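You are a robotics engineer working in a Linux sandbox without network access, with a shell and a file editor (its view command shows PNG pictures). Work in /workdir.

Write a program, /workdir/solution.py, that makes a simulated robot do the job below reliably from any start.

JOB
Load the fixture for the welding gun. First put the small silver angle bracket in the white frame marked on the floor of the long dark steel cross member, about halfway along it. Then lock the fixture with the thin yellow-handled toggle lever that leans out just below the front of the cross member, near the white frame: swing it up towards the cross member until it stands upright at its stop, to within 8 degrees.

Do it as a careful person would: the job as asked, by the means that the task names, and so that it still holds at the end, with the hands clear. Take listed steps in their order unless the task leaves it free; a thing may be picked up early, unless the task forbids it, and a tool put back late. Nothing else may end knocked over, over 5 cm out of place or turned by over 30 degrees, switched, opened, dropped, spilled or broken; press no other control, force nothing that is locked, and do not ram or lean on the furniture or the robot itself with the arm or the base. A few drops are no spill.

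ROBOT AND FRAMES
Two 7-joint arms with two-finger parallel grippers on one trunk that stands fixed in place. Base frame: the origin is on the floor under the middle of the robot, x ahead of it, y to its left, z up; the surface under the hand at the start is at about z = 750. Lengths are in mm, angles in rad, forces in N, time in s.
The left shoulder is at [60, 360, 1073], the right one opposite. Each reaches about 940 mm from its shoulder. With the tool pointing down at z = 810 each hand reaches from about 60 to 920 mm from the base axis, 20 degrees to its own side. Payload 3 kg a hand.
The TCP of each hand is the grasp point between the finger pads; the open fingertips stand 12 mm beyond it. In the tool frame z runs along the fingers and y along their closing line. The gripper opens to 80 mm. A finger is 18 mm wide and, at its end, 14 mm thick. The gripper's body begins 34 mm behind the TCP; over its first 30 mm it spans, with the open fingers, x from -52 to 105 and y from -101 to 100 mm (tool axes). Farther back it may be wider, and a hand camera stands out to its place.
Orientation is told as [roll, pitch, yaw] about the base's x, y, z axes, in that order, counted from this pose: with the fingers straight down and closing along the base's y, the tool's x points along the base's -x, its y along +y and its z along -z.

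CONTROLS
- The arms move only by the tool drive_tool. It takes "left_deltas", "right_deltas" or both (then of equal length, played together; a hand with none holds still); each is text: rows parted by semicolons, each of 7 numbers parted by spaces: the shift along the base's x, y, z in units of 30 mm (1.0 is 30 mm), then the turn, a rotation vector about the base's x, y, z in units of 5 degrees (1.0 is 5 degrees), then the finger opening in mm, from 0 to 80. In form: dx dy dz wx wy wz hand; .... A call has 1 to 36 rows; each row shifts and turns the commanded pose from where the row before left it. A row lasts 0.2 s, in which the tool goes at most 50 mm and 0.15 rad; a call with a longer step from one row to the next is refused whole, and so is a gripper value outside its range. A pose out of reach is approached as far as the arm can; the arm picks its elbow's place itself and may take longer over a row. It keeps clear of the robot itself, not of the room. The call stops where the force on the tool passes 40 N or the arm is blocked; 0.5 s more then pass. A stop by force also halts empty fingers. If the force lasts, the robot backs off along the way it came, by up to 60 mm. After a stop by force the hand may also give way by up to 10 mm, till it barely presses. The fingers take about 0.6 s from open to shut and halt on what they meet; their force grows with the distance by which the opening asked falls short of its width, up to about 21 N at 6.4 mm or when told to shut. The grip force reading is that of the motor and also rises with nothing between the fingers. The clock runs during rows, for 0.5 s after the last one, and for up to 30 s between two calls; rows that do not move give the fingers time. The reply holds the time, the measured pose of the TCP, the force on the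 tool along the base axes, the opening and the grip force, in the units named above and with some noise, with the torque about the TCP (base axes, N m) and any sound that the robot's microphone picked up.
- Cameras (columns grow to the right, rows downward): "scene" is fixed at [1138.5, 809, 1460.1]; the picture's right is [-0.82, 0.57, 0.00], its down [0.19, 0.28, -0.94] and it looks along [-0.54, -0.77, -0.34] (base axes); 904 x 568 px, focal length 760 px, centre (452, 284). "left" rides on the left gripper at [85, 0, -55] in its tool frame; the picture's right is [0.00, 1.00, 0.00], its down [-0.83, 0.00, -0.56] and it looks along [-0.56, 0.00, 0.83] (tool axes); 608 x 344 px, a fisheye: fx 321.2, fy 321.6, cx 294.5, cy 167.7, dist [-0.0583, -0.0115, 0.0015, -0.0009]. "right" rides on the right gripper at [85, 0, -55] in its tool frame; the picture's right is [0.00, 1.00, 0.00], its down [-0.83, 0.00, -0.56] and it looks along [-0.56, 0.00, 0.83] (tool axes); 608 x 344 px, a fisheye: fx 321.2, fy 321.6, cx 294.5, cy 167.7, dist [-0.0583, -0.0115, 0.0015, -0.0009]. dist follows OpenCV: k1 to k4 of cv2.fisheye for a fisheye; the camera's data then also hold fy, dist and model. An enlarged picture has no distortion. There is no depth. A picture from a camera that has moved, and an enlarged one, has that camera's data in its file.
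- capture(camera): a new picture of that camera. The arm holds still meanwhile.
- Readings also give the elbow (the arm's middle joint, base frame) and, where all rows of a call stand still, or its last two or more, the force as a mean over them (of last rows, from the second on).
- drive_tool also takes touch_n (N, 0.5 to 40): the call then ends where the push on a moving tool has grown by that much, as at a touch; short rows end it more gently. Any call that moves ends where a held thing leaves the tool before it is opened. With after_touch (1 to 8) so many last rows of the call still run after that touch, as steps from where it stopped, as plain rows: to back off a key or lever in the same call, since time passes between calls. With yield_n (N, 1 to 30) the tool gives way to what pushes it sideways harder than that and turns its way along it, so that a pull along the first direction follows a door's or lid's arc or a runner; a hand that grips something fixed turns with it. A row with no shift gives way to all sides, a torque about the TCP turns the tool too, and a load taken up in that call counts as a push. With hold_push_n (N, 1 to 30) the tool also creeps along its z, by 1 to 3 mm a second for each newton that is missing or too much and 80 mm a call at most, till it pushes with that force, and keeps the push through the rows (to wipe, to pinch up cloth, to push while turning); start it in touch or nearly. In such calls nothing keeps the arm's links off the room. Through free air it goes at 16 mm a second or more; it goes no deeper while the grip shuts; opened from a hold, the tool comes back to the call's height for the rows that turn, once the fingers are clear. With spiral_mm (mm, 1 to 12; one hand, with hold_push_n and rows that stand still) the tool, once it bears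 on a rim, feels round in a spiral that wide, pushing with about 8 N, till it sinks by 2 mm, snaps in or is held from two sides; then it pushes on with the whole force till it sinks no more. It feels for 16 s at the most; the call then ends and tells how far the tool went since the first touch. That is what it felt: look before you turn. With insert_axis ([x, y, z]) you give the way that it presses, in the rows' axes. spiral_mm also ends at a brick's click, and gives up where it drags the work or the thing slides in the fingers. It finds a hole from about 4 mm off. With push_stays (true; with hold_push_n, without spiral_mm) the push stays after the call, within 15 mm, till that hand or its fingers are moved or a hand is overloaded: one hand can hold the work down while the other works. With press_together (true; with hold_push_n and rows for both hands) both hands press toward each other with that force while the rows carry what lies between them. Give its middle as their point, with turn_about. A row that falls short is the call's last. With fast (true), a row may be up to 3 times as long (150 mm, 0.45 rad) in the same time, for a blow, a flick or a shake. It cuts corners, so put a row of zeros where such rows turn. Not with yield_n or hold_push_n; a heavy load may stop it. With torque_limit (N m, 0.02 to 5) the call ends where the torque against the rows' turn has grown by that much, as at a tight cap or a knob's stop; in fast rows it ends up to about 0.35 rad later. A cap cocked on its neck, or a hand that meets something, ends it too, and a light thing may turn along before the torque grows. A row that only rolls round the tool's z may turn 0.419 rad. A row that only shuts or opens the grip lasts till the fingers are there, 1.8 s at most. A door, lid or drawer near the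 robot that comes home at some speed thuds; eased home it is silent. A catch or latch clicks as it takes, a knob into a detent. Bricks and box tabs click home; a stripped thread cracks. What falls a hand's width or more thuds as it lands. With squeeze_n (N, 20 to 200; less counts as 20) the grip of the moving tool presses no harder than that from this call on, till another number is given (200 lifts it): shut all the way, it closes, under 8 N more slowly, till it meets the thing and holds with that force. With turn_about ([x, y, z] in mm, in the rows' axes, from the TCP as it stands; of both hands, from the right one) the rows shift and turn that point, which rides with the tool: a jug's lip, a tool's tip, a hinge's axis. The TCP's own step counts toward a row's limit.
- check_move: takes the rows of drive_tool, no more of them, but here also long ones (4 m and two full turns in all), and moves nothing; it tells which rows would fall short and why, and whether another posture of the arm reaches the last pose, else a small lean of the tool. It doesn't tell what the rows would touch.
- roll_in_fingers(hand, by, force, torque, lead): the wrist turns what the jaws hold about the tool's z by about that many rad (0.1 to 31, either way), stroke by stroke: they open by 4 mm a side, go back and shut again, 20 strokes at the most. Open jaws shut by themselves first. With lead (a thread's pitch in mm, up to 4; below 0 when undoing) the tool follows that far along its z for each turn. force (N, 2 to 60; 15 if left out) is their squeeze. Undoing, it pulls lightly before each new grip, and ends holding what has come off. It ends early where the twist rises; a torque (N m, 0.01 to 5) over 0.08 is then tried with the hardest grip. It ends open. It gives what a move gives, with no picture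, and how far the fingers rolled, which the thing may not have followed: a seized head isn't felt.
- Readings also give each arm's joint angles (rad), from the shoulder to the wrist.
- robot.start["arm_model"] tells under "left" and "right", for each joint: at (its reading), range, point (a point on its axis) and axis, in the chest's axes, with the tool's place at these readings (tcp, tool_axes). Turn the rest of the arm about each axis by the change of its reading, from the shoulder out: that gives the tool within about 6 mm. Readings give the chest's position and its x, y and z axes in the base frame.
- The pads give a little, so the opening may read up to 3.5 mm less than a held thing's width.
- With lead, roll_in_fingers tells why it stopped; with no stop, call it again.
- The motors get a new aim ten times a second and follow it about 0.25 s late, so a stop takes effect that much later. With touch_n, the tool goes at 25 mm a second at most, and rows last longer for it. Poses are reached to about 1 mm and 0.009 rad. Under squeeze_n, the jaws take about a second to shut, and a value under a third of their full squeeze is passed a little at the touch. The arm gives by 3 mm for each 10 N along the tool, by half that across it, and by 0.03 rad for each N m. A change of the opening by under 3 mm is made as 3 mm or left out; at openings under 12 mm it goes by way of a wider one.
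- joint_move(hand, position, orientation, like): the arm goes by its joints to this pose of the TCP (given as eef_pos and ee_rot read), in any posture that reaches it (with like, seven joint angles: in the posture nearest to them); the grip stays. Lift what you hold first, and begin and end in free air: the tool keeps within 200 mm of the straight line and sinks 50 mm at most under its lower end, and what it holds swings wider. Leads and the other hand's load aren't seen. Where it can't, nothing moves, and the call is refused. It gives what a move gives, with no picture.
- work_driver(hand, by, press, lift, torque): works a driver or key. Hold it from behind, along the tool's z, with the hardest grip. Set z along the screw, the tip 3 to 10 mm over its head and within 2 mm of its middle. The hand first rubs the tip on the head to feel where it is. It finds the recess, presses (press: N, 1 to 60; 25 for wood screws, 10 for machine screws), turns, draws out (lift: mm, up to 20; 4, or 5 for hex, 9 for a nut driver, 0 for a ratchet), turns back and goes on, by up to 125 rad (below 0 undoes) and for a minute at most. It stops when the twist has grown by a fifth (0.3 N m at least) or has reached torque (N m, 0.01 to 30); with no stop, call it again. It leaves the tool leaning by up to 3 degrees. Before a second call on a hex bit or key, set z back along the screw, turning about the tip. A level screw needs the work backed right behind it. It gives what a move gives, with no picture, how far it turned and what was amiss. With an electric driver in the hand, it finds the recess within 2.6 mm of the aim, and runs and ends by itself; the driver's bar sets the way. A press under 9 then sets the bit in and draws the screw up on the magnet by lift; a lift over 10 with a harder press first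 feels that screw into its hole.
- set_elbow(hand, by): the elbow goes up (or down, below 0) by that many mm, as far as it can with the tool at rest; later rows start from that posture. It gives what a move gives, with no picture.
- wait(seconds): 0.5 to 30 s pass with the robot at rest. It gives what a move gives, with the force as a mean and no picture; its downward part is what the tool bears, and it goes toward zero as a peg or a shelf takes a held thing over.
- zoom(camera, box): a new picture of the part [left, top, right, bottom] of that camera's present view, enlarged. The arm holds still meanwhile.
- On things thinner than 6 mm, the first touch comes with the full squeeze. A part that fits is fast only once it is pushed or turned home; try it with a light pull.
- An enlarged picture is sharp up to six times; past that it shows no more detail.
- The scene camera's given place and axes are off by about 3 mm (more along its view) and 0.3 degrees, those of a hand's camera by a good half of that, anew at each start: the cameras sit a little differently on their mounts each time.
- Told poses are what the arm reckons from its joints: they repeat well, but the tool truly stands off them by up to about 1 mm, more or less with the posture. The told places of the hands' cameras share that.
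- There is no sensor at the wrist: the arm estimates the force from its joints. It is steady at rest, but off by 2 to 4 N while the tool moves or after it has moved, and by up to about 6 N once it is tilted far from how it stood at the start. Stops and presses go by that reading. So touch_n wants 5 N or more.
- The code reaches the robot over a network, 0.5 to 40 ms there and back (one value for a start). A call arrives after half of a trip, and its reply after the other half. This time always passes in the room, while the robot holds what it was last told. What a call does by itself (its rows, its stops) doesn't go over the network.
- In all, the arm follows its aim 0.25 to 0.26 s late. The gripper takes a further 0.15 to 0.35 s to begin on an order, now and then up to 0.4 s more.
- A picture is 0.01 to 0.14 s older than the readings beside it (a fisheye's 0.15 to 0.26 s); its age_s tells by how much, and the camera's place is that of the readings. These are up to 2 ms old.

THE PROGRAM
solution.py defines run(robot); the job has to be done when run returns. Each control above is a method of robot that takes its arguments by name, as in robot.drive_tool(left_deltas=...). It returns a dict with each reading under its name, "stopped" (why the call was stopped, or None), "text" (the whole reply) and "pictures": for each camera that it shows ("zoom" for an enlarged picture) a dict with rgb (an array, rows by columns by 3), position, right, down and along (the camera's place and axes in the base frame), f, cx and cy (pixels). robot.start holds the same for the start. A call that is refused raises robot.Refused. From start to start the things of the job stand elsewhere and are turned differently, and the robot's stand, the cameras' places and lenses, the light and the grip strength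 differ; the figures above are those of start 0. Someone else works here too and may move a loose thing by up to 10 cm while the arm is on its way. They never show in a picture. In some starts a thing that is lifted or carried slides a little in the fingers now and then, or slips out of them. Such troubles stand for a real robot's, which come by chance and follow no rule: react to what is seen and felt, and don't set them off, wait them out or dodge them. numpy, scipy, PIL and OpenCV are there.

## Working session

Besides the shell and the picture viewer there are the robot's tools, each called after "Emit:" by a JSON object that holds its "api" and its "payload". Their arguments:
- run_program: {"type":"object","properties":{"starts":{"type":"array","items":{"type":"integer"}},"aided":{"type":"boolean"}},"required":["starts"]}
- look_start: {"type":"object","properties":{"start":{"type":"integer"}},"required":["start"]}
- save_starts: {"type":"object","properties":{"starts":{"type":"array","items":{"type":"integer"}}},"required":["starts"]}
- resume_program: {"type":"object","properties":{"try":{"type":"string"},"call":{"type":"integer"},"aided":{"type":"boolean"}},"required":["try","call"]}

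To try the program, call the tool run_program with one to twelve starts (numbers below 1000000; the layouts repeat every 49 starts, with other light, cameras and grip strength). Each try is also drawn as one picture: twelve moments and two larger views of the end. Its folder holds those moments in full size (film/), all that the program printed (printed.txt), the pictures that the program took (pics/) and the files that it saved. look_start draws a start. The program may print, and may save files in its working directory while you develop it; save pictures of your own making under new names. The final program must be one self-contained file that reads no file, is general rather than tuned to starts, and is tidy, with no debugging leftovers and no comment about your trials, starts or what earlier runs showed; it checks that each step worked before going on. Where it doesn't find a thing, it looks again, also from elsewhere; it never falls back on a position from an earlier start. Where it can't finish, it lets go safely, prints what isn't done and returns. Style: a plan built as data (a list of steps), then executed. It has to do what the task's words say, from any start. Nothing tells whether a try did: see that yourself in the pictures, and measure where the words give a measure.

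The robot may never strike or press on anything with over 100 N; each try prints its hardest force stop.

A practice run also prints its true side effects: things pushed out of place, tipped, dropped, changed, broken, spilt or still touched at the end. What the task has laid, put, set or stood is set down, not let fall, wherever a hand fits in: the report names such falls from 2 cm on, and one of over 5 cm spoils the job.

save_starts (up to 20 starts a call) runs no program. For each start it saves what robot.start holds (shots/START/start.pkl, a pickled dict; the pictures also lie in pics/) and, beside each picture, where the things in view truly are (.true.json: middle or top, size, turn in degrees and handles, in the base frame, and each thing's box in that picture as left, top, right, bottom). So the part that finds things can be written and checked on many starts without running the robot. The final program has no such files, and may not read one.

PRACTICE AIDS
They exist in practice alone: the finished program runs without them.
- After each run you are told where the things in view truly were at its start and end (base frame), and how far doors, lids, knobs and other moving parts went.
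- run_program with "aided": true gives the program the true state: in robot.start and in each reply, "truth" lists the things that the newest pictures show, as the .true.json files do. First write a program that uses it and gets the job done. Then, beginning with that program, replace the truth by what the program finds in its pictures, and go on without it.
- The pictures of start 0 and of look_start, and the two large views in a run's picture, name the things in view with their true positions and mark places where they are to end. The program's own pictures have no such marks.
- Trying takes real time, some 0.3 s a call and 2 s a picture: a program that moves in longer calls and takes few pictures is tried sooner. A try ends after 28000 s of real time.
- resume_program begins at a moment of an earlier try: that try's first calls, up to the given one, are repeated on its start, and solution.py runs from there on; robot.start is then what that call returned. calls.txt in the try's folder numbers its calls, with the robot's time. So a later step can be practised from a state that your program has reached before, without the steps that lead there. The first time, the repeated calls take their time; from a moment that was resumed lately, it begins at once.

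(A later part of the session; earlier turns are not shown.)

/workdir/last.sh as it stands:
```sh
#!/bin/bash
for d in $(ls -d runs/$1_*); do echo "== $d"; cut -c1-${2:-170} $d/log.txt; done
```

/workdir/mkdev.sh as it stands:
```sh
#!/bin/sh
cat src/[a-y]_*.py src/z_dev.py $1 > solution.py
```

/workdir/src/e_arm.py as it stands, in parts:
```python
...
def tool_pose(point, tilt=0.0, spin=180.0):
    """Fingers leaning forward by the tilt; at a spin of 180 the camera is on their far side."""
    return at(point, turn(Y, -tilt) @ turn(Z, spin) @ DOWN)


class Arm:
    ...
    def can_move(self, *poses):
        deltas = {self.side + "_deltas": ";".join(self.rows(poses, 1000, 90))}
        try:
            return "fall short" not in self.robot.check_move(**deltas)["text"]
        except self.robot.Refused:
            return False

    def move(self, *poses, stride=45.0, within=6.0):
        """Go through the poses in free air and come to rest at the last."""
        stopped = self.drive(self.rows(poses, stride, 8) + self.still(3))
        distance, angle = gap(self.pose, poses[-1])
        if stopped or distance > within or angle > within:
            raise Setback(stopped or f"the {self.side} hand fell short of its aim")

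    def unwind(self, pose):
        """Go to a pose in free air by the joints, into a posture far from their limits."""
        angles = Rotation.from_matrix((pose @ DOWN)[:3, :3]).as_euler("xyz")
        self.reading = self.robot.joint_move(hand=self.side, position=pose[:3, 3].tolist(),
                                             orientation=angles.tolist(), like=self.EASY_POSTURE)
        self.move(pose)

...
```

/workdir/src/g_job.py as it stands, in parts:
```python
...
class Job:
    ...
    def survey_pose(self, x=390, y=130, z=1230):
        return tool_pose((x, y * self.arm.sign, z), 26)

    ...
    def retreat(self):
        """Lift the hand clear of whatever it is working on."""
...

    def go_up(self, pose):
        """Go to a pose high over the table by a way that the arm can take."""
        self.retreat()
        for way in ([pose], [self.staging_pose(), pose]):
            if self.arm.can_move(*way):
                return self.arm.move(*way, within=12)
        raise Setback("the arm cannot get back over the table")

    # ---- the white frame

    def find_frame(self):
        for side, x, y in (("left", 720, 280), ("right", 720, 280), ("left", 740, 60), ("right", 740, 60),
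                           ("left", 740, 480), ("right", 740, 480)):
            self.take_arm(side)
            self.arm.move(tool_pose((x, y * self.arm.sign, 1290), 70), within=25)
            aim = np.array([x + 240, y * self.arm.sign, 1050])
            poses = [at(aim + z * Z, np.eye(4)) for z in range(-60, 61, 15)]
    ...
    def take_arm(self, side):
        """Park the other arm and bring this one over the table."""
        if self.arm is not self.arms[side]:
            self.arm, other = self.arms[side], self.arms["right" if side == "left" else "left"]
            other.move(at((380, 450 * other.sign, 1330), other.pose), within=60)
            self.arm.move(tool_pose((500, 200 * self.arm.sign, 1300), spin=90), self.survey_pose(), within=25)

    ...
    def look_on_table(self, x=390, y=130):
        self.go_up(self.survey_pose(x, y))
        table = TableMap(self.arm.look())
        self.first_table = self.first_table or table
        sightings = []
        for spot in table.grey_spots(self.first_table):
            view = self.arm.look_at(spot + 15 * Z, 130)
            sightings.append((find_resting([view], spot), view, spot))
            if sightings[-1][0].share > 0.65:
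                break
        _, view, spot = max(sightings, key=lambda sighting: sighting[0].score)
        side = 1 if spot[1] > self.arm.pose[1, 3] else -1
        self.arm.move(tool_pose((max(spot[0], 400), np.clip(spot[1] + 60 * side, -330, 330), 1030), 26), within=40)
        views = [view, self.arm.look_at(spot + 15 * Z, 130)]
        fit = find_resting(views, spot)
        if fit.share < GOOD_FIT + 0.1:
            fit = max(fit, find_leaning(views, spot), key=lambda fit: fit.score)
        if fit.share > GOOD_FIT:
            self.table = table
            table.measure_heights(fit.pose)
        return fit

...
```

```bash
cd /workdir && ./last.sh 015 220
```

```text
== runs/015_start1
   8.6 left [390.0, 130.0, 1231.0] lean[-0.0, -26.0] spin180 [0.55, -0.72, 0.13, 2.44, -0.21, 1.06, -2.4] [-71.0, 427.0, 1364.9]
  11.5 left [720.0, 280.0, 1290.0] lean[0.0, -70.0] spin180 [-0.08, -0.05, 0.07, 1.97, -1.28, -0.0, -1.86] [127.1, 359.9, 1393.0]
  14.4 left [390.0, 130.0, 1230.0] lean[-0.0, -26.0] spin180 [0.54, -0.72, 0.14, 2.44, -0.21, 1.06, -2.41] [-73.1, 426.2, 1363.9]
  16.6 left [390.0, 130.0, 1230.0] lean[0.0, -26.0] spin180 [0.54, -0.72, 0.14, 2.43, -0.21, 1.07, -2.42] [-71.0, 425.2, 1365.1]
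  19.2 left [400.0, 330.0, 1030.0] lean[0.0, -26.0] spin180 [0.44, -0.91, -0.48, 3.03, -0.74, 0.6, -2.56] [-107.9, 482.0, 1324.9]
  21.7 left [390.0, 131.0, 1230.0] lean[-0.0, -26.0] spin180 [0.78, -0.71, -0.05, 2.43, -0.37, 1.1, -2.28] [-39.1, 465.1, 1365.9]
  24.2 left [390.0, 130.0, 1229.0] lean[0.0, -26.0] spin180 [0.56, -0.72, 0.12, 2.44, -0.22, 1.07, -2.4] [-68.2, 428.9, 1364.9]
  27.1 left [400.0, -200.0, 1030.0] lean[0.0, -26.0] spin180 [0.62, 0.32, 0.53, 1.86, -0.74, 0.93, -1.6] [171.1, 228.9, 1350.9]
  29.1 left [340.0, -200.0, 900.0] lean[-0.0, -45.0] spin180 [0.88, 0.47, 0.4, 2.01, -1.33, 0.93, -0.93] [170.1, 178.0, 1321.0]
  32.6 left [559.0, 171.0, 1180.0] lean[0.0, -45.0] spin180 [0.52, -0.38, -0.15, 2.43, -0.79, 0.45, -2.17] [30.1, 392.0, 1397.0]
  34.5 left [700.0, 170.0, 1250.0] lean[0.0, -54.0] spin180 [0.49, -0.04, -0.21, 2.0, -0.74, 0.35, -2.28] [127.1, 344.0, 1391.9]
  37.7 left [390.0, 130.0, 1230.0] lean[0.0, -26.0] spin180 [0.54, -0.72, 0.14, 2.44, -0.21, 1.06, -2.41] [-71.0, 425.9, 1365.0]
  45.9 right [389.0, -130.0, 1230.0] lean[0.0, -26.0] spin180 [0.55, -0.72, 0.13, 2.44, -0.21, 1.06, -2.41] [-72.0, -427.0, 1364.0]
  48.9 right [720.0, -281.0, 1290.0] lean[0.0, -70.0] spin180 [-0.09, -0.05, 0.08, 1.97, -1.28, -0.02, -1.87] [128.0, -360.1, 1392.9]
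  51.8 right [391.0, -130.0, 1230.0] lean[0.0, -26.0] spin180 [0.53, -0.72, 0.14, 2.44, -0.2, 1.06, -2.42] [-73.0, -424.0, 1364.2]
  53.9 right [391.0, -130.0, 1230.0] lean[0.0, -26.0] spin180 [0.53, -0.72, 0.14, 2.44, -0.2, 1.06, -2.42] [-73.2, -424.1, 1364.1]
  56.5 right [399.0, -330.0, 1031.0] lean[-0.0, -26.0] spin180 [0.41, -0.91, -0.44, 3.04, -0.69, 0.59, -2.58] [-111.9, -472.9, 1327.2]
  59.1 right [390.0, -130.0, 1230.0] lean[0.0, -26.0] spin180 [0.75, -0.71, -0.02, 2.43, -0.34, 1.1, -2.3] [-44.1, -458.0, 1367.0]
  61.5 right [390.0, -130.0, 1230.0] lean[-0.0, -26.0] spin180 [0.55, -0.72, 0.14, 2.43, -0.22, 1.07, -2.41] [-69.9, -426.2, 1365.1]
  64.4 right [400.0, 199.0, 1030.0] lean[0.0, -26.0] spin180 [0.62, 0.31, 0.53, 1.87, -0.73, 0.92, -1.6] [170.1, -230.0, 1352.1]
  66.4 right [340.0, 200.0, 900.0] lean[0.0, -45.0] spin180 [0.88, 0.47, 0.4, 2.01, -1.33, 0.93, -0.94] [169.0, -178.0, 1320.9]
  69.9 right [561.0, -170.0, 1180.0] lean[0.0, -45.0] spin180 [0.53, -0.38, -0.15, 2.43, -0.78, 0.45, -2.17] [31.0, -391.1, 1396.9]
  71.8 right [700.0, -169.0, 1249.0] lean[-0.0, -54.0] spin180 [0.49, -0.04, -0.21, 2.0, -0.74, 0.35, -2.27] [127.1, -344.2, 1391.9]
  75.0 right [390.0, -130.0, 1230.0] lean[-0.0, -26.0] spin180 [0.55, -0.72, 0.13, 2.43, -0.21, 1.07, -2.41] [-70.0, -426.0, 1365.0]
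```

```bash
cd /workdir && python - <<'E'
s=open('src/g_job.py').read()
a=s.index('    def go_up'); b=s.index('    # ---- the white frame')
s=s[:a]+'''    def go_up(self, pose):
        """Go to a pose high over the table, by a straight way if the arm can, and ease its posture."""
        self.retreat()
        if self.arm.can_move(pose):
            self.arm.move(pose, within=25)
        self.arm.unwind(pose)

'''+s[b:]
s=s.replace("self.arm.move(tool_pose((500, 200 * self.arm.sign, 1300), spin=90), self.survey_pose(), within=25)","self.arm.unwind(self.survey_pose())")
s=s.replace("np.clip(spot[1] + 60 * side, -330, 330), 1030), 26)","np.clip(spot[1] + 110 * side, -330, 330), 1060), 26)")
s=s.replace("        self.arm.move(tool_pose((max(spot[0], 400)","        self.arm.move(tool_pose((np.clip(spot[0], 400, 540)")
open('src/g_job.py','w').write(s)
E
./mkdev.sh
```

```text
(no output)
```

Emit:
{"api": "run_program", "payload": {"starts": [1], "aided": true}}

```text
start 1: the program ran to its end; ended at 2794 s after 1112 calls; force stops 0; side effects: none; picture: runs/016_start1/film.png
truly, at the start (base frame, mm): reinforcing bracket middle [320.0, 245.0, 775.0], turned -90.0 degrees; white frame in the cross member top [970.0, 320.0, 1043.0], turned -90.0 degrees; yellow toggle lever middle [779.0, 216.0, 992.0], turned to 60.0 degrees (shut 0.0, open 60.0)
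truly, at the end (base frame, mm): reinforcing bracket middle [471.0, 264.0, 772.0], turned -89.0 degrees; yellow toggle lever middle [779.0, 216.0, 992.0], turned to 60.0 degrees (shut 0.0, open 60.0); worn electrode cap middle [530.0, 165.0, 761.0], turned -90.0 degrees; worn electrode cap middle [550.0, 120.0, 761.0], turned -90.0 degrees; blue bracket tray middle [320.0, 245.0, 759.0], turned -90.0 degrees; worn electrode cap middle [530.0, 75.0, 761.0], turned -90.0 degrees; marker pen middle [468.0, 60.0, 759.0], turned -95.0 degrees; wire brush middle [475.0, 715.0, 770.0], turned -86.0 degrees; shop rag middle [553.0, -147.0, 753.0], its own corners [[456.0, -53.0, 753.0], [457.0, -238.0, 753.0], [643.0, -238.0, 755.0], [643.0, -53.0, 753.0]], 100% lying open
truly, parts that move: yellow toggle lever turns from 0 (shut) to 60 (open) degrees: 60 at the start, 60 to 60 on the way, 60 at the end; white jaw button slides from 0 (shut) to 4 (open) mm: -0 at the start, -0 to -0 on the way, -0 at the end; inner left clamp arm turns from -3 (shut) to 100 (open) degrees: -0.4 at the start, -0.4 to -0.4 on the way, -0.4 at the end; upper electrode arm turns from -11 (shut) to 4 (open) degrees: 0 at the start, 0 to 0 on the way, 0 at the end; inner right clamp arm turns from -3 (shut) to 100 (open) degrees: -0.4 at the start, -0.4 to -0.4 on the way, -0.4 at the end
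Could not carry the bracket to the cross member: the left hand fell short of its aim
Could not pick up the bracket: the left hand fell short of its aim
Could not pick up the bracket: the bracket is not where it was
Could not set the bracket in the white frame: the bracket sits badly in the fingers
Could not set the bracket in the white frame: the bracket sits badly in the fingers
Could not pick up the bracket: the bracket would not come to lie within reach of the placing grip
Could not pick up the bracket: the bracket would not come to lie within reach of the placing grip
Could not pick up the bracket: the bracket would not come to lie within reach of the placing grip
Could not pick up the bracket: the bracket would not come to lie within reach of the placing grip
Could not pick up the bracket: the bracket would not come to lie within reach of the placing grip
Could not pick up the bracket: the bracket would not come to lie within reach of the placing grip
Could not pick up the bracket: the bracket would not come to lie within reach of the placing grip
Not done: pick up the bracket; carry the bracket to the cross member; set the bracket in the white frame; see that the bracket sits in the frame; find the lever; swing the lever upright; see that the lever stands upright; take the hands clear
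```

```bash
cd /workdir && ./last.sh 016 220
```

```text
== runs/016_start1
  11.5   search frame 9 1 [969.5, 319.1, 1067.9] t0.0 y-90.1 0.76 289
  19.3 == find_frame ok [ 970.   319.2 1045.2] y-0.1 0.83 (20s real)
  25.1   search bracket 180 1 [321.0, 245.8, 769.7] t0.3 y-90.2 0.71 147
  30.9   search bracket 180 2 [321.7, 244.8, 775.3] t0.8 y-89.7 0.57 91
  30.9   search bracket 960 2 [321.7, 244.8, 775.4] t0.8 y-89.7 0.57 91
  30.9 found [321.7, 244.8, 775.4] t0.8 y-89.7 | true [320.0, 245.0, 775.0] t0 y-90.0
  30.9   check: left hand would fall short: row 1, 2, 3 (row 1: the arm would meet the robot's body; short by 143.0 mm and 0.227 rad; another posture of the arm reach
  30.9 route [339.0, 245.0, 790.0] lean[0.0, -42.0] spin180 -> [560.0, 255.0, 1180.0] lean[0.0, -45.0] spin180 3 clear 22.0
  58.1 track [318.8, 245.6, 772.8] t0.2 y-90.1 0.71 | true [320.0, 245.0, 775.0] t0 y-90.0
  63.5 track [319.3, 245.4, 773.9] t0.2 y-90.1 0.70 | true [320.0, 245.0, 775.0] t0 y-90.0
  73.0 == fetch_bracket ok  (64s real)
  74.3   move failed [655.0, 272.0, 1183.0] lean[-0.0, -48.0] spin180 aim [912.0, 319.0, 1180.0] lean[-0.0, -54.0] spin180 [-1.911, -0.251, 1.909, 1.658, -2.843, -0.571, -0.072]
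  74.3 == carry_to_frame the left hand fell short of its aim [ 970.   319.2 1045.2] y-0.1 0.70 (1s real)
  76.4   move failed [650.0, 273.0, 1186.0] lean[-0.0, -48.0] spin180 aim [585.0, 272.0, 1233.0] lean[-0.0, -48.0] spin180 [-1.861, -0.237, 1.869, 1.67, -2.873, -0.574, -0.047]
  76.4 == put_aside the left hand fell short of its aim  (2s real)
  79.5   move failed [644.0, 274.0, 1190.0] lean[-0.0, -48.0] spin180 aim [580.0, 273.0, 1237.0] lean[-0.0, -48.0] spin180 [-1.761, -0.229, 1.773, 1.693, -2.878, -0.565, -0.045]
  79.5 == fetch_bracket the left hand fell short of its aim  (2s real)
  89.2 let go [486.0, 265.0, 784.0] lean[-0.0, -41.0] spin180 aim [485.5, 264.3, 786.7]
  90.9 == put_aside ok  (9s real)
 101.6   search bracket 180 1 [614.4, 362.2, 768.6] t89.8 y-66.1 0.61 167
 101.6   search bracket 180 1 [609.3, 353.3, 783.9] t87.4 y117.9 0.39 19
 101.6   search bracket 180 1 [611.0, 363.6, 774.2] t11.9 y119.6 0.36 7
 101.6   search bracket 180 1 [621.9, 362.8, 769.0] t85.3 y-175.7 0.25 -51
 112.8   search bracket 180 2 [613.4, 360.9, 771.6] t89.7 y-66.2 0.50 85
 112.8   search bracket 960 2 [613.4, 360.6, 771.9] t89.5 y-66.2 0.51 93
 112.8 found [613.4, 360.6, 771.9] t89.5 y-66.2 | true [611.0, 361.0, 772.0] t90 y-66.0
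 112.8 route [595.0, 352.0, 788.0] lean[-2.0, 9.0] spin204 -> [497.0, 278.0, 771.0] lean[0.0, -50.0] spin180 2 clear -221.9
 138.5 track [609.3, 361.1, 770.5] t89.9 y-66.3 0.72 | true [611.0, 361.0, 772.0] t90 y-66.0
 143.9 track [609.4, 361.4, 771.3] t89.9 y-66.4 0.66 | true [611.0, 361.0, 772.0] t90 y-66.0
 160.5 let go [498.0, 278.0, 768.0] lean[-0.0, -50.0] spin180 aim [497.2, 278.0, 770.6]
 174.2   search bracket 180 1 [507.7, 280.5, 763.7] t0.2 y-89.9 0.77 217
 180.2   search bracket 180 2 [506.4, 278.6, 773.2] t1.5 y-89.9 0.60 113
 180.2   search bracket 960 2 [506.4, 278.6, 773.2] t1.5 y-89.9 0.60 113
 180.2 found [506.4, 278.6, 773.2] t1.5 y-89.9 | true [505.0, 279.0, 772.0] t0 y-90.0
 180.2 route [524.0, 279.0, 788.0] lean[-1.0, -42.0] spin180 -> [560.0, 255.0, 1180.0] lean[0.0, -45.0] spin180 2 clear 22.8
 202.9 == fetch_bracket the bracket is not where it was  last fit [504.2, 277.2, 775.0] t5.1 y-93.1 0.05 | true [531.0, 345.0, 772.0] t0 y-90.0 (144s real)
 204.2 == put_aside ok  (1s real)
 213.3   search bracket 180 1 [535.0, 347.1, 763.6] t0.2 y-89.9 0.78 243
 219.8   search bracket 180 2 [533.1, 343.9, 774.2] t2.1 y-90.2 0.60 119
 219.8 found [533.1, 343.9, 774.2] t2.1 y-90.2 | true [531.0, 345.0, 772.0] t0 y-90.0
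 219.8 route [550.0, 344.0, 789.0] lean[-1.0, -43.0] spin180 -> [560.0, 255.0, 1180.0] lean[0.0, -45.0] spin180 2 clear 23.3
 231.3 track [530.8, 343.5, 769.8] t0.2 y-90.1 0.78 | true [531.0, 345.0, 772.0] t0 y-90.0
 236.8 track [530.6, 343.7, 770.4] t0.2 y-90.1 0.76 | true [531.0, 345.0, 772.0] t0 y-90.0
 245.9 == fetch_bracket ok  (48s real)
 249.3 held [897.6, 319.1, 1163.0] t13.0 y-89.7 0.66 | true [897.0, 320.0, 1165.0] t13 y-90.0 lean inf o 49.3
 249.3 == carry_to_frame ok [ 970.5  319.3 1042.5] y-0.1 0.83 (8s real)
 249.3 == set_in_frame the bracket sits badly in the fingers  (0s real)
 262.4   stop: stopped in row 10 (left hand): the force on the tool changed by as much as was asked; the 
 264.5 let go [486.0, 264.0, 785.0] lean[-0.0, -41.0] spin180 aim [485.6, 264.0, 786.1]
 266.2 == put_aside ok  (14s real)
 275.3   search bracket 180 1 [470.7, 260.3, 785.3] t5.0 y-91.5 0.58 137
 275.3   search bracket 180 1 [469.1, 260.2, 805.8] t12.8 y-92.4 0.60 147
 275.3   search bracket 180 1 [468.6, 262.1, 796.0] t10.3 y90.0 0.48 76
 275.3   search bracket 180 1 [468.5, 261.3, 800.0] t11.0 y89.9 0.48 76
 289.9   search bracket 180 2 [470.4, 264.4, 773.4] t1.7 y-89.8 0.62 122
 289.9 found [470.4, 264.4, 773.4] t1.7 y-89.8 | true [469.0, 264.0, 772.0] t0 y-90.0
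 289.9 route [487.0, 265.0, 788.0] lean[-1.0, -49.0] spin181 -> [560.0, 255.0, 1180.0] lean[0.0, -45.0] spin180 2 clear 22.2
 302.4 track [467.8, 263.9, 769.6] t0.2 y-90.0 0.77 | true [469.0, 264.0, 772.0] t0 y-90.0
 307.8 track [468.0, 263.8, 769.9] t0.3 y-90.0 0.80 | true [469.0, 264.0, 772.0] t0 y-90.0
 317.0 == fetch_bracket ok  (63s real)
 320.3 held [893.9, 319.7, 1163.2] t2.1 y-89.4 0.69 | true [897.0, 320.0, 1165.0] t6 y-89.0 lean inf o 49.3
 320.3 == carry_to_frame ok [ 970.8  319.5 1042.3] y-0.1 0.83 (8s real)
 320.3 == set_in_frame the bracket sits badly in the fingers  (0s real)
 333.3   stop: stopped in row 10 (left hand): the force on the tool changed by as much as was asked; the 
 335.6 let go [487.0, 264.0, 787.0] lean[-0.0, -56.0] spin179 aim [486.3, 263.8, 787.1]
 337.4 == put_aside ok  (13s real)
 339.3   check: left hand would fall short: row 1 (row 1: joint 5, 6 at its end (1 is at the shoulder); short by 147.0 mm and 0.209 rad; another posture of the arm re
 344.9   search bracket 180 1 [476.3, 259.4, 784.2] t4.7 y-95.1 0.58 138
 344.9   search bracket 180 1 [476.3, 259.4, 784.3] t4.7 y-95.1 0.59 144
 344.9   search bracket 180 1 [476.6, 253.6, 776.3] t94.7 y63.0 0.54 75
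 344.9   search bracket 180 1 [476.9, 256.6, 775.0] t12.0 y-94.0 0.55 115
 356.2   search bracket 180 2 [476.0, 263.1, 772.6] t1.4 y-93.3 0.57 99
 356.2   search bracket 960 2 [477.6, 261.0, 770.1] t105.8 y69.9 0.35 0
 356.2 found [476.0, 263.1, 772.6] t1.4 y-93.3 | true [474.0, 263.0, 772.0] t0 y-93.0
 356.2 route [497.0, 262.0, 784.0] lean[-2.0, -21.0] spin177 -> [489.0, 262.0, 783.0] lean[0.0, -20.0] spin180 2 clear 19.1
 390.7 track [473.0, 263.1, 770.2] t0.3 y-93.4 0.66 | true [474.0, 263.0, 772.0] t0 y-93.0
 396.0 track [473.1, 262.9, 770.8] t0.3 y-93.5 0.60 | true [474.0, 263.0, 772.0] t0 y-93.0
 407.2   stop: stopped in row 10 (left hand): the force on the tool changed by as much as was asked; the 
 409.6 let go [489.0, 262.0, 782.0] lean[-0.0, -20.0] spin180 aim [489.0, 262.0, 783.0]
 418.5   search bracket 180 1 [471.3, 258.5, 786.6] t5.1 y-91.2 0.57 134
 418.5   search bracket 180 1 [472.2, 253.5, 776.1] t95.1 y64.3 0.56 82
 418.5   search bracket 180 1 [469.6, 258.8, 804.7] t12.7 y-91.9 0.60 150
 418.5   search bracket 180 1 [469.7, 241.5, 798.9] t38.6 y-87.9 0.60 135
 431.6   search bracket 180 2 [470.9, 262.5, 773.1] t1.1 y-89.5 0.58 105
 431.6   search bracket 960 2 [471.0, 271.2, 774.7] t19.5 y-89.7 0.40 21
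 431.6 found [470.9, 262.5, 773.1] t1.1 y-89.5 | true [469.0, 263.0, 772.0] t0 y-90.0
 431.6 route [492.0, 263.0, 785.0] lean[0.0, -21.0] spin180 -> [489.0, 264.0, 783.0] lean[0.0, -20.0] spin180 2 clear 20.0
 466.1 track [468.3, 262.6, 770.2] t0.4 y-89.7 0.65 | true [469.0, 263.0, 772.0] t0 y-90.0
 471.5 track [467.9, 262.6, 770.5] t0.1 y-89.7 0.57 | true [469.0, 263.0, 772.0] t0 y-90.0
 482.6   stop: stopped in row 10 (left hand): the force on the tool changed by as much as was asked; the 
 484.9 let go [489.0, 264.0, 782.0] lean[-0.0, -20.0] spin180 aim [489.0, 264.0, 783.0]
 493.7   search bracket 180 1 [472.1, 261.1, 785.4] t4.9 y-91.9 0.55 113
 493.7   search bracket 180 1 [472.7, 255.5, 776.1] t94.9 y64.5 0.57 83
 493.7   search bracket 180 1 [470.6, 261.4, 803.3] t12.5 y-92.7 0.60 147
 493.7   search bracket 180 1 [470.7, 248.6, 788.5] t29.4 y-90.8 0.55 113
 503.9   search bracket 180 2 [471.8, 264.6, 774.2] t1.3 y-90.4 0.60 114
 503.9 found [471.8, 264.6, 774.2] t1.3 y-90.4 | true [470.0, 265.0, 772.0] t0 y-90.0
 503.9 route [493.0, 265.0, 786.0] lean[-1.0, -21.0] spin180 -> [489.0, 264.0, 783.0] lean[0.0, -20.0] spin180 2 clear 20.9
 521.3 track [468.7, 264.3, 770.3] t0.3 y-90.5 0.70 | true [470.0, 265.0, 772.0] t0 y-90.0
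 526.6 track [468.3, 264.7, 770.7] t0.1 y-90.4 0.54 | true [470.0, 265.0, 772.0] t0 y-90.0
 537.8   stop: stopped in row 10 (left hand): the force on the tool changed by as much as was asked; the 
 539.9 let go [489.0, 263.0, 782.0] lean[-0.0, -20.0] spin180 aim [489.0, 264.0, 783.0]
 548.6   search bracket 180 1 [470.7, 260.7, 780.4] t2.2 y-89.8 0.59 136
 548.6   search bracket 180 1 [471.3, 252.4, 784.5] t79.2 y-116.3 0.59 94
 548.6   search bracket 180 1 [469.5, 259.4, 805.6] t12.7 y-91.7 0.57 132
 548.6   search bracket 180 1 [468.8, 260.6, 798.4] t10.6 y90.5 0.46 65
 562.7   search bracket 180 2 [470.8, 263.2, 773.0] t1.6 y-89.2 0.55 91
 562.7   search bracket 960 2 [470.4, 264.1, 773.2] t90.5 y90.8 0.46 57
 562.7 found [470.8, 263.2, 773.0] t1.6 y-89.2 | true [469.0, 263.0, 772.0] t0 y-89.0
 562.7 route [491.0, 264.0, 785.0] lean[-0.0, -22.0] spin181 -> [489.0, 264.0, 783.0] lean[0.0, -20.0] spin180 2 clear 19.8
 597.2 track [468.0, 263.3, 770.2] t0.4 y-89.6 0.65 | true [469.0, 263.0, 772.0] t0 y-89.0
 602.7 track [467.5, 263.5, 770.6] t0.1 y-89.5 0.58 | true [469.0, 263.0, 772.0] t0 y-89.0
 613.7   stop: stopped in row 10 (left hand): the force on the tool changed by as much as was asked; the 
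 616.1 let go [490.0, 264.0, 781.0] lean[-0.0, -20.0] spin180 aim [489.0, 264.0, 783.0]
 624.9   search bracket 180 1 [472.3, 260.3, 784.3] t5.0 y-91.6 0.57 130
 624.9   search bracket 180 1 [472.2, 259.9, 786.3] t5.1 y-91.8 0.57 135
 624.9   search bracket 180 1 [472.2, 253.0, 784.7] t79.2 y-116.5 0.60 100
 624.9   search bracket 180 1 [465.7, 272.4, 726.5] t105.6 y6.2 0.51 73
 637.9   search bracket 180 2 [471.9, 263.8, 773.4] t1.3 y-89.9 0.58 102
 637.9   search bracket 960 2 [473.7, 262.1, 770.4] t105.5 y71.5 0.36 4
 637.9 found [471.9, 263.8, 773.4] t1.3 y-89.9 | true [470.0, 264.0, 772.0] t0 y-90.0
 637.9 route [493.0, 264.0, 785.0] lean[-0.0, -21.0] spin180 -> [489.0, 264.0, 783.0] lean[0.0, -20.0] spin180 2 clear 20.4
 672.4 track [468.9, 263.8, 770.2] t0.3 y-90.2 0.69 | true [470.0, 264.0, 772.0] t0 y-90.0
 677.8 track [468.3, 264.1, 770.6] t0.1 y-90.1 0.57 | true [470.0, 264.0, 772.0] t0 y-90.0
 688.7   stop: stopped in row 9 (left hand): the force on the tool changed by as much as was asked; the c
 691.0 let go [489.0, 264.0, 782.0] lean[-0.0, -20.0] spin180 aim [489.0, 264.0, 783.0]
 691.0 == fetch_bracket the bracket would not come to lie within reach of the placing grip  last fit [468.3, 264.1, 770.6] t0.1 y-90.1 0.57 | true [470.0, 264.0, 772.0] t0 y-90.0 (529s real)
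 692.9 == put_aside ok  (1s real)
 699.9   search bracket 180 1 [472.2, 260.7, 781.2] t2.2 y-90.3 0.61 147
 699.9   search bracket 180 1 [471.3, 260.0, 803.9] t12.7 y-92.2 0.59 143
 699.9   search bracket 180 1 [473.4, 253.6, 779.7] t95.3 y63.6 0.57 84
 699.9   search bracket 180 1 [474.4, 255.7, 748.8] t95.2 y-92.1 0.55 92
 713.2   search bracket 180 2 [472.3, 263.2, 773.2] t1.1 y-89.5 0.58 105
 713.2   search bracket 960 2 [472.3, 263.2, 773.2] t1.1 y-89.5 0.58 106
 713.2 found [472.3, 263.2, 773.2] t1.1 y-89.5 | true [471.0, 264.0, 772.0] t0 y-90.0
 713.2 route [493.0, 263.0, 785.0] lean[0.0, -21.0] spin180 -> [489.0, 264.0, 783.0] lean[0.0, -20.0] spin180 2 clear 20.1
 747.6 track [469.7, 263.6, 770.3] t0.3 y-89.8 0.67 | true [471.0, 264.0, 772.0] t0 y-90.0
 753.1 track [469.5, 263.7, 770.5] t0.2 y-89.8 0.56 | true [471.0, 264.0, 772.0] t0 y-90.0
 764.1   stop: stopped in row 10 (left hand): the force on the tool changed by as much as was asked; the 
 766.2 let go [488.0, 264.0, 782.0] lean[0.0, -20.0] spin180 aim [489.0, 264.0, 783.0]
 775.0   search bracket 180 1 [470.0, 261.1, 782.3] t2.4 y-90.1 0.60 142
 775.0   search bracket 180 1 [469.0, 260.1, 804.7] t12.7 y-92.0 0.60 148
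 775.0   search bracket 180 1 [471.6, 254.6, 777.4] t95.5 y63.3 0.54 73
 775.0   search bracket 180 1 [464.5, 273.2, 724.1] t105.7 y6.6 0.51 77
 788.3   search bracket 180 2 [470.3, 264.1, 772.4] t1.0 y-89.5 0.63 127
 788.3 found [470.3, 264.1, 772.4] t1.0 y-89.5 | true [469.0, 264.0, 772.0] t0 y-90.0
 788.3 route [491.0, 264.0, 784.0] lean[0.0, -21.0] spin181 -> [489.0, 264.0, 783.0] lean[0.0, -20.0] spin180 2 clear 19.3
 817.4 track [467.3, 264.4, 770.3] t0.3 y-89.7 0.65 | true [469.0, 264.0, 772.0] t0 y-90.0
 822.7 track [467.1, 264.5, 770.8] t0.1 y-89.6 0.56 | true [469.0, 264.0, 772.0] t0 y-90.0
 833.6   stop: stopped in row 9 (left hand): the force on the tool changed by as much as was asked; the c
 835.9 let go [489.0, 263.0, 782.0] lean[-0.0, -20.0] spin180 aim [489.0, 264.0, 783.0]
 844.7   search bracket 180 1 [472.0, 260.1, 784.3] t5.0 y-91.6 0.59 143
 844.7   search bracket 180 1 [470.5, 260.3, 802.5] t12.4 y-92.5 0.60 148
 844.7   search bracket 180 1 [472.5, 254.0, 778.4] t95.1 y64.1 0.58 98
 844.7   search bracket 180 1 [473.5, 257.5, 743.4] t94.9 y-92.2 0.57 102
 858.1   search bracket 180 2 [471.5, 263.1, 773.9] t2.4 y-90.0 0.54 87
 858.1   search bracket 960 2 [473.2, 261.5, 771.6] t105.6 y72.2 0.36 4
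 858.1 found [471.5, 263.1, 773.9] t2.4 y-90.0 | true [470.0, 264.0, 772.0] t0 y-90.0
 858.1 route [492.0, 263.0, 785.0] lean[2.0, -22.0] spin180 -> [489.0, 262.0, 783.0] lean[0.0, -20.0] spin180 2 clear 19.5
 892.5 track [468.3, 263.8, 770.3] t0.3 y-90.2 0.65 | true [470.0, 264.0, 772.0] t0 y-90.0
 897.9 track [467.8, 263.9, 770.4] t0.1 y-90.2 0.58 | true [470.0, 264.0, 772.0] t0 y-90.0
 911.5 let go [489.0, 261.0, 782.0] lean[-0.0, -20.0] spin180 aim [489.0, 262.0, 783.0]
 920.4   search bracket 180 1 [471.5, 257.5, 786.3] t5.1 y-91.5 0.58 135
 920.4   search bracket 180 1 [471.8, 250.9, 783.7] t79.4 y-117.7 0.58 86
 920.4   search bracket 180 1 [469.9, 257.9, 804.6] t12.9 y-92.1 0.59 142
 920.4   search bracket 180 1 [468.1, 269.7, 727.2] t105.3 y4.6 0.51 76
 932.4   search bracket 180 2 [471.2, 261.8, 774.5] t2.4 y-89.8 0.59 109
 932.4   search bracket 960 2 [471.3, 270.1, 774.9] t19.5 y-89.9 0.40 22
 932.4 found [471.2, 261.8, 774.5] t2.4 y-89.8 | true [469.0, 262.0, 772.0] t0 y-90.0
 932.4 route [492.0, 262.0, 786.0] lean[-2.0, -21.0] spin181 -> [489.0, 262.0, 783.0] lean[0.0, -20.0] spin180 2 clear 19.8
 966.9 track [468.1, 261.3, 770.3] t0.3 y-89.9 0.68 | true [469.0, 262.0, 772.0] t0 y-90.0
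 972.4 track [468.1, 261.3, 770.8] t0.2 y-89.9 0.56 | true [469.0, 262.0, 772.0] t0 y-90.0
 983.5   stop: stopped in row 10 (left hand): the force on the tool changed by as much as was asked; the 
< truncated lines 175-289 >
....1, 785.2] t79.1 y-117.5 0.56 80
1703.8   search bracket 180 2 [471.8, 264.0, 774.0] t1.5 y-90.0 0.55 92
1703.8   search bracket 960 2 [472.0, 272.7, 775.1] t19.5 y-90.2 0.39 18
1703.8 found [471.8, 264.0, 774.0] t1.5 y-90.0 | true [470.0, 264.0, 772.0] t0 y-90.0
1703.8 route [493.0, 264.0, 785.0] lean[-1.0, -21.0] spin180 -> [489.0, 264.0, 783.0] lean[0.0, -20.0] spin180 2 clear 20.5
1738.4 track [469.1, 264.1, 770.2] t0.3 y-90.3 0.67 | true [470.0, 264.0, 772.0] t0 y-90.0
1744.0 track [468.8, 264.2, 770.5] t0.1 y-90.2 0.57 | true [470.0, 264.0, 772.0] t0 y-90.0
1757.1 let go [490.0, 263.0, 780.0] lean[0.0, -20.0] spin180 aim [489.0, 264.0, 783.0]
1757.1 == fetch_bracket the bracket would not come to lie within reach of the placing grip  last fit [468.8, 264.2, 770.5] t0.1 y-90.2 0.57 | true [470.0, 264.0, 772.0] t0 y-90.0 (495s real)
1758.9 == put_aside ok  (1s real)
1765.9   search bracket 180 1 [471.6, 261.4, 778.7] t2.0 y-90.4 0.61 150
1765.9   search bracket 180 1 [470.3, 259.8, 804.2] t12.7 y-92.2 0.59 147
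1765.9   search bracket 180 1 [472.1, 252.5, 785.2] t79.1 y-116.8 0.57 82
1765.9   search bracket 180 1 [471.9, 252.3, 786.9] t79.1 y-116.0 0.59 95
1781.1   search bracket 180 2 [471.6, 262.3, 775.8] t1.7 y-90.0 0.61 117
1781.1 found [471.6, 262.3, 775.8] t1.7 y-90.0 | true [470.0, 264.0, 772.0] t0 y-90.0
1781.1 route [492.0, 262.0, 787.0] lean[-1.0, -22.0] spin180 -> [489.0, 264.0, 783.0] lean[0.0, -20.0] spin180 2 clear 22.3
1806.7 track [468.4, 263.4, 770.4] t0.3 y-90.0 0.67 | true [470.0, 264.0, 772.0] t0 y-90.0
1812.2 track [468.2, 263.9, 770.5] t0.2 y-89.9 0.55 | true [470.0, 264.0, 772.0] t0 y-90.0
1823.4   stop: stopped in row 9 (left hand): the force on the tool changed by as much as was asked; the c
1825.7 let go [490.0, 264.0, 782.0] lean[-0.0, -20.0] spin180 aim [489.0, 264.0, 783.0]
1834.5   search bracket 180 1 [471.6, 262.0, 777.6] t1.8 y-90.0 0.65 151
1840.1   search bracket 180 2 [471.7, 263.7, 772.3] t1.1 y-89.6 0.65 135
1840.1 found [471.7, 263.7, 772.3] t1.1 y-89.6 | true [470.0, 264.0, 772.0] t0 y-90.0
1840.1 route [492.0, 264.0, 784.0] lean[0.0, -21.0] spin180 -> [489.0, 264.0, 783.0] lean[0.0, -20.0] spin180 2 clear 19.1
1867.8 track [468.9, 263.7, 770.1] t0.3 y-89.7 0.69 | true [470.0, 264.0, 772.0] t0 y-90.0
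1873.2 track [468.5, 264.0, 770.6] t0.1 y-89.7 0.55 | true [470.0, 264.0, 772.0] t0 y-90.0
1884.5   stop: stopped in row 10 (left hand): the force on the tool changed by as much as was asked; the 
1886.7 let go [488.0, 264.0, 781.0] lean[-0.0, -20.0] spin180 aim [489.0, 264.0, 783.0]
1895.4   search bracket 180 1 [471.8, 260.8, 784.3] t4.7 y-91.3 0.54 108
1895.4   search bracket 180 1 [472.7, 255.0, 776.8] t95.1 y64.4 0.55 77
1895.4   search bracket 180 1 [471.9, 260.7, 784.1] t4.9 y-91.3 0.53 101
1895.4   search bracket 180 1 [469.9, 248.5, 801.0] t17.3 y-90.0 0.56 112
1910.7   search bracket 180 2 [471.4, 264.0, 772.8] t1.0 y-89.8 0.63 127
1910.7 found [471.4, 264.0, 772.8] t1.0 y-89.8 | true [470.0, 264.0, 772.0] t0 y-90.0
1910.7 route [492.0, 264.0, 784.0] lean[-0.0, -21.0] spin180 -> [489.0, 264.0, 783.0] lean[0.0, -20.0] spin180 2 clear 19.5
1945.2 track [468.7, 264.2, 770.4] t0.3 y-90.0 0.67 | true [470.0, 264.0, 772.0] t0 y-90.0
1950.7 track [468.3, 264.2, 770.8] t0.1 y-89.9 0.56 | true [470.0, 264.0, 772.0] t0 y-90.0
1961.9   stop: stopped in row 9 (left hand): the force on the tool changed by as much as was asked; the c
1964.4 let go [489.0, 264.0, 782.0] lean[0.0, -20.0] spin180 aim [489.0, 264.0, 783.0]
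1973.3   search bracket 180 1 [471.4, 261.6, 777.2] t1.8 y-90.1 0.66 157
1978.6   search bracket 180 2 [471.4, 263.5, 771.4] t1.4 y-89.5 0.55 91
1978.6   search bracket 960 2 [471.4, 263.5, 771.4] t1.4 y-89.5 0.55 91
1978.6 found [471.4, 263.5, 771.4] t1.4 y-89.5 | true [470.0, 264.0, 772.0] t0 y-90.0
1978.6 route [492.0, 264.0, 783.0] lean[0.0, -21.0] spin180 -> [489.0, 262.0, 783.0] lean[0.0, -20.0] spin180 2 clear 18.4
2013.0 track [468.5, 263.8, 770.2] t0.3 y-89.8 0.68 | true [470.0, 264.0, 772.0] t0 y-90.0
2018.4 track [468.1, 264.1, 770.7] t0.2 y-89.8 0.56 | true [470.0, 264.0, 772.0] t0 y-90.0
2029.4   stop: stopped in row 10 (left hand): the force on the tool changed by as much as was asked; the 
2031.9 let go [489.0, 262.0, 782.0] lean[-0.0, -20.0] spin180 aim [489.0, 262.0, 783.0]
2040.7   search bracket 180 1 [471.4, 257.6, 786.2] t5.0 y-91.4 0.58 135
2040.7   search bracket 180 1 [469.9, 258.0, 804.1] t12.8 y-92.2 0.60 151
2040.7   search bracket 180 1 [471.6, 250.8, 784.3] t79.3 y-116.3 0.60 96
2040.7   search bracket 180 1 [469.2, 258.7, 799.6] t11.0 y90.2 0.48 78
2052.8   search bracket 180 2 [471.1, 261.4, 772.7] t1.5 y-89.5 0.54 86
2052.8   search bracket 960 2 [471.2, 270.4, 774.0] t19.6 y-89.8 0.39 20
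2052.8 found [471.1, 261.4, 772.7] t1.5 y-89.5 | true [469.0, 262.0, 772.0] t0 y-90.0
2052.8 route [492.0, 261.0, 784.0] lean[1.0, -21.0] spin180 -> [489.0, 262.0, 783.0] lean[0.0, -20.0] spin180 2 clear 19.3
2087.2 track [468.0, 261.7, 770.4] t0.3 y-89.8 0.66 | true [469.0, 262.0, 772.0] t0 y-90.0
2092.7 track [467.8, 262.2, 770.8] t0.1 y-89.9 0.55 | true [469.0, 262.0, 772.0] t0 y-90.0
2103.6   stop: stopped in row 9 (left hand): the force on the tool changed by as much as was asked; the c
2105.9 let go [489.0, 262.0, 782.0] lean[-0.0, -20.0] spin180 aim [489.0, 262.0, 783.0]
2105.9 == fetch_bracket the bracket would not come to lie within reach of the placing grip  last fit [467.8, 262.2, 770.8] t0.1 y-89.9 0.55 | true [469.0, 262.0, 772.0] t0 y-90.0 (481s real)
2107.8 == put_aside ok  (1s real)
2114.8   search bracket 180 1 [471.2, 258.3, 785.0] t5.1 y-91.6 0.57 135
2114.8   search bracket 180 1 [469.4, 258.4, 803.3] t12.7 y-92.3 0.59 145
2114.8   search bracket 180 1 [471.8, 252.7, 776.0] t95.1 y63.7 0.57 86
2114.8   search bracket 180 1 [463.8, 269.1, 730.6] t105.4 y6.7 0.50 70
2128.7   search bracket 180 2 [470.6, 262.4, 773.2] t2.5 y-89.8 0.61 116
2128.7 found [470.6, 262.4, 773.2] t2.5 y-89.8 | true [469.0, 262.0, 772.0] t0 y-90.0
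2128.7 route [491.0, 263.0, 785.0] lean[-2.0, -21.0] spin181 -> [489.0, 264.0, 783.0] lean[0.0, -20.0] spin180 2 clear 18.1
2156.2 track [468.1, 261.9, 770.3] t0.3 y-89.8 0.64 | true [469.0, 262.0, 772.0] t0 y-90.0
2161.6 track [467.6, 261.7, 770.7] t0.2 y-89.9 0.56 | true [469.0, 262.0, 772.0] t0 y-90.0
2172.8   stop: stopped in row 10 (left hand): the force on the tool changed by as much as was asked; the 
2175.1 let go [489.0, 265.0, 782.0] lean[0.0, -20.0] spin180 aim [489.0, 264.0, 783.0]
2184.1   search bracket 180 1 [471.8, 261.2, 785.8] t5.0 y-91.6 0.58 138
2184.1   search bracket 180 1 [472.5, 255.2, 778.8] t95.3 y63.4 0.54 75
2184.1   search bracket 180 1 [470.1, 261.0, 804.8] t12.6 y-92.1 0.59 143
2184.1   search bracket 180 1 [470.5, 248.5, 788.4] t30.8 y-89.9 0.58 131
2196.2   search bracket 180 2 [471.3, 265.0, 773.7] t1.6 y-89.5 0.55 89
2196.2   search bracket 960 2 [471.4, 273.6, 774.9] t19.6 y-89.9 0.40 22
2196.2 found [471.3, 265.0, 773.7] t1.6 y-89.5 | true [470.0, 265.0, 772.0] t0 y-90.0
2196.2 route [492.0, 265.0, 785.0] lean[-0.0, -21.0] spin181 -> [489.0, 264.0, 783.0] lean[0.0, -20.0] spin180 2 clear 20.2
2230.7 track [468.4, 264.9, 770.3] t0.3 y-89.8 0.67 | true [470.0, 265.0, 772.0] t0 y-90.0
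2236.2 track [467.8, 265.0, 770.7] t0.1 y-89.8 0.58 | true [470.0, 265.0, 772.0] t0 y-90.0
2247.4   stop: stopped in row 9 (left hand): the force on the tool changed by as much as was asked; the c
2249.8 let go [488.0, 264.0, 782.0] lean[-0.0, -20.0] spin180 aim [489.0, 264.0, 783.0]
2258.6   search bracket 180 1 [470.7, 260.0, 786.9] t4.8 y-92.0 0.57 130
2258.6   search bracket 180 1 [469.7, 260.9, 802.3] t12.4 y-92.7 0.61 156
2258.6   search bracket 180 1 [471.7, 254.9, 776.3] t94.9 y64.8 0.55 79
2258.6   search bracket 180 1 [469.0, 262.1, 794.4] t9.6 y89.5 0.47 70
2272.6   search bracket 180 2 [470.7, 264.5, 772.4] t1.3 y-90.3 0.58 101
2272.6   search bracket 960 2 [471.0, 273.2, 774.1] t19.6 y-90.5 0.41 25
2272.6 found [470.7, 264.5, 772.4] t1.3 y-90.3 | true [469.0, 265.0, 772.0] t0 y-90.0
2272.6 route [491.0, 264.0, 784.0] lean[-0.0, -21.0] spin180 -> [489.0, 264.0, 783.0] lean[0.0, -20.0] spin180 2 clear 19.2
2307.2 track [467.7, 264.4, 770.2] t0.3 y-90.5 0.66 | true [469.0, 265.0, 772.0] t0 y-90.0
2312.6 track [467.4, 264.7, 770.7] t0.1 y-90.4 0.55 | true [469.0, 265.0, 772.0] t0 y-90.0
2323.7   stop: stopped in row 10 (left hand): the force on the tool changed by as much as was asked; the 
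2326.0 let go [489.0, 264.0, 782.0] lean[-0.0, -20.0] spin180 aim [489.0, 264.0, 783.0]
2334.7   search bracket 180 1 [470.9, 261.5, 784.5] t5.0 y-91.7 0.59 147
2334.7   search bracket 180 1 [471.2, 255.1, 779.7] t79.0 y-115.1 0.57 84
2334.7   search bracket 180 1 [469.2, 261.4, 803.4] t12.5 y-92.3 0.60 150
2334.7   search bracket 180 1 [468.6, 262.5, 796.4] t10.0 y89.6 0.46 66
2347.1   search bracket 180 2 [470.5, 265.0, 772.8] t1.2 y-90.1 0.61 118
2347.1 found [470.5, 265.0, 772.8] t1.2 y-90.1 | true [469.0, 265.0, 772.0] t0 y-90.0
2347.1 route [491.0, 265.0, 784.0] lean[-0.0, -21.0] spin180 -> [489.0, 262.0, 783.0] lean[0.0, -20.0] spin180 2 clear 19.5
2373.1 track [467.6, 264.9, 770.2] t0.3 y-90.2 0.66 | true [469.0, 265.0, 772.0] t0 y-90.0
2378.6 track [467.3, 265.1, 770.7] t0.2 y-90.3 0.59 | true [469.0, 265.0, 772.0] t0 y-90.0
2389.6   stop: stopped in row 9 (left hand): the force on the tool changed by as much as was asked; the c
2391.9 let go [489.0, 262.0, 782.0] lean[0.0, -20.0] spin180 aim [489.0, 262.0, 783.0]
2400.7   search bracket 180 1 [471.5, 258.9, 785.2] t2.6 y-90.3 0.57 129
2400.7   search bracket 180 1 [470.7, 258.9, 804.8] t12.8 y-92.1 0.59 144
2400.7   search bracket 180 1 [473.6, 253.7, 775.1] t95.5 y62.4 0.55 78
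2400.7   search bracket 180 1 [473.2, 261.4, 755.8] t12.5 y-89.9 0.69 180
2413.7   search bracket 180 2 [472.0, 262.5, 772.8] t1.0 y-89.7 0.62 122
2413.7 found [472.0, 262.5, 772.8] t1.0 y-89.7 | true [470.0, 263.0, 772.0] t0 y-90.0
2413.7 route [493.0, 263.0, 784.0] lean[0.0, -21.0] spin180 -> [489.0, 264.0, 783.0] lean[0.0, -20.0] spin180 2 clear 19.7
2442.0 track [469.2, 262.4, 770.3] t0.3 y-89.9 0.65 | true [470.0, 263.0, 772.0] t0 y-90.0
2447.5 track [468.6, 262.5, 770.6] t0.1 y-89.8 0.57 | true [470.0, 263.0, 772.0] t0 y-90.0
2460.9 let go [488.0, 264.0, 780.0] lean[-0.0, -20.0] spin180 aim [489.0, 264.0, 783.0]
2460.9 == fetch_bracket the bracket would not come to lie within reach of the placing grip  last fit [468.6, 262.5, 770.6] t0.1 y-89.8 0.57 | true [470.0, 263.0, 772.0] t0 y-90.0 (484s real)
2462.8 == put_aside ok  (1s real)
2469.9   search bracket 180 1 [470.4, 261.2, 779.8] t2.0 y-90.5 0.60 145
2469.9   search bracket 180 1 [471.7, 254.0, 777.8] t95.4 y63.1 0.56 80
2469.9   search bracket 180 1 [469.5, 260.1, 803.6] t12.6 y-92.5 0.60 148
2469.9   search bracket 180 1 [464.4, 272.4, 725.7] t105.6 y6.3 0.51 74
2483.9   search bracket 180 2 [470.8, 263.6, 772.6] t1.0 y-90.2 0.64 129
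2483.9 found [470.8, 263.6, 772.6] t1.0 y-90.2 | true [469.0, 264.0, 772.0] t0 y-90.0
2483.9 route [492.0, 264.0, 784.0] lean[-0.0, -21.0] spin180 -> [489.0, 264.0, 783.0] lean[0.0, -20.0] spin180 2 clear 19.4
2510.5 track [468.1, 263.6, 770.3] t0.2 y-90.2 0.68 | true [469.0, 264.0, 772.0] t0 y-90.0
2515.9 track [467.9, 263.9, 770.6] t0.2 y-90.3 0.56 | true [469.0, 264.0, 772.0] t0 y-90.0
2529.5 let go [490.0, 264.0, 782.0] lean[-0.0, -20.0] spin180 aim [489.0, 264.0, 783.0]
2538.3   search bracket 180 1 [471.9, 262.4, 776.1] t1.7 y-90.0 0.66 157
2543.5   search bracket 180 2 [472.0, 264.0, 771.3] t1.2 y-89.8 0.50 69
2543.5   search bracket 960 2 [471.8, 262.9, 773.5] t3.9 y-89.7 0.54 86
2543.5 found [471.8, 262.9, 773.5] t3.9 y-89.7 | true [470.0, 264.0, 772.0] t0 y-90.0
2543.5 route [493.0, 262.0, 785.0] lean[4.0, -21.0] spin180 -> [489.0, 262.0, 783.0] lean[0.0, -20.0] spin180 2 clear 17.3
2577.9 track [468.5, 264.1, 770.2] t0.2 y-89.7 0.65 | true [470.0, 264.0, 772.0] t0 y-90.0
2583.3 track [468.5, 264.4, 770.3] t0.2 y-89.6 0.56 | true [470.0, 264.0, 772.0] t0 y-90.0
2594.7   stop: stopped in row 10 (left hand): the force on the tool changed by as much as was asked; the 
2597.0 let go [489.0, 262.0, 781.0] lean[0.0, -20.0] spin180 aim [489.0, 262.0, 783.0]
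2605.8   search bracket 180 1 [471.1, 258.2, 784.5] t5.1 y-91.4 0.58 138
2605.8   search bracket 180 1 [469.3, 258.1, 804.1] t12.8 y-92.2 0.58 141
2605.8   search bracket 180 1 [469.1, 245.9, 801.4] t17.6 y-89.6 0.56 112
2605.8   search bracket 180 1 [471.1, 250.9, 784.7] t79.3 y-117.5 0.57 84
2619.0   search bracket 180 2 [470.5, 261.5, 773.1] t1.2 y-89.6 0.62 123
2619.0 found [470.5, 261.5, 773.1] t1.2 y-89.6 | true [469.0, 262.0, 772.0] t0 y-90.0
2619.0 route [491.0, 262.0, 785.0] lean[-0.0, -21.0] spin180 -> [489.0, 264.0, 783.0] lean[0.0, -20.0] spin180 2 clear 19.8
2649.7 track [467.5, 261.7, 770.2] t0.2 y-89.8 0.66 | true [469.0, 262.0, 772.0] t0 y-90.0
2655.1 track [467.4, 261.9, 770.4] t0.1 y-89.6 0.56 | true [469.0, 262.0, 772.0] t0 y-90.0
2665.9   stop: stopped in row 9 (left hand): the force on the tool changed by as much as was asked; the c
2668.2 let go [489.0, 264.0, 782.0] lean[0.0, -20.0] spin180 aim [489.0, 264.0, 783.0]
2677.0   search bracket 180 1 [472.0, 264.0, 772.1] t1.1 y-90.1 0.69 171
2682.5   search bracket 180 2 [471.7, 264.3, 772.3] t1.1 y-89.7 0.63 126
2682.5 found [471.7, 264.3, 772.3] t1.1 y-89.7 | true [470.0, 265.0, 772.0] t0 y-90.0
2682.5 route [493.0, 264.0, 784.0] lean[-0.0, -21.0] spin180 -> [489.0, 264.0, 783.0] lean[0.0, -20.0] spin180 2 clear 19.1
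2709.5 track [468.7, 264.2, 770.4] t0.3 y-89.8 0.67 | true [470.0, 265.0, 772.0] t0 y-90.0
2714.9 track [468.5, 264.8, 770.7] t0.1 y-89.9 0.56 | true [470.0, 265.0, 772.0] t0 y-90.0
2726.0   stop: stopped in row 10 (left hand): the force on the tool changed by as much as was asked; the 
2728.3 let go [488.0, 264.0, 782.0] lean[0.0, -20.0] spin180 aim [489.0, 264.0, 783.0]
2737.1   search bracket 180 1 [470.8, 259.9, 785.1] t4.9 y-91.7 0.58 136
2737.1   search bracket 180 1 [469.0, 259.7, 804.3] t12.6 y-92.1 0.58 141
2737.1   search bracket 180 1 [469.3, 247.9, 787.2] t29.1 y-90.7 0.54 109
2737.1   search bracket 180 1 [470.5, 252.1, 787.1] t79.1 y-115.4 0.60 97
2748.1   search bracket 180 2 [470.5, 263.6, 770.8] t0.8 y-89.9 0.72 168
2748.1 found [470.5, 263.6, 770.8] t0.8 y-89.9 | true [469.0, 264.0, 772.0] t0 y-90.0
2748.1 route [491.0, 264.0, 782.0] lean[-0.0, -21.0] spin180 -> [489.0, 264.0, 783.0] lean[0.0, -20.0] spin180 2 clear 17.6
2773.7 track [467.5, 263.7, 770.3] t0.3 y-89.9 0.65 | true [469.0, 264.0, 772.0] t0 y-90.0
2779.1 track [467.3, 263.9, 770.6] t0.1 y-89.9 0.56 | true [469.0, 264.0, 772.0] t0 y-90.0
2792.6 let go [489.0, 264.0, 780.0] lean[0.0, -20.0] spin180 aim [489.0, 264.0, 783.0]
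2792.6 == fetch_bracket the bracket would not come to lie within reach of the placing grip  last fit [467.3, 263.9, 770.6] t0.1 y-89.9 0.56 | true [469.0, 264.0, 772.0] t0 y-90.0 (425s real)
2794.4 == put_aside ok  (1s real)
```

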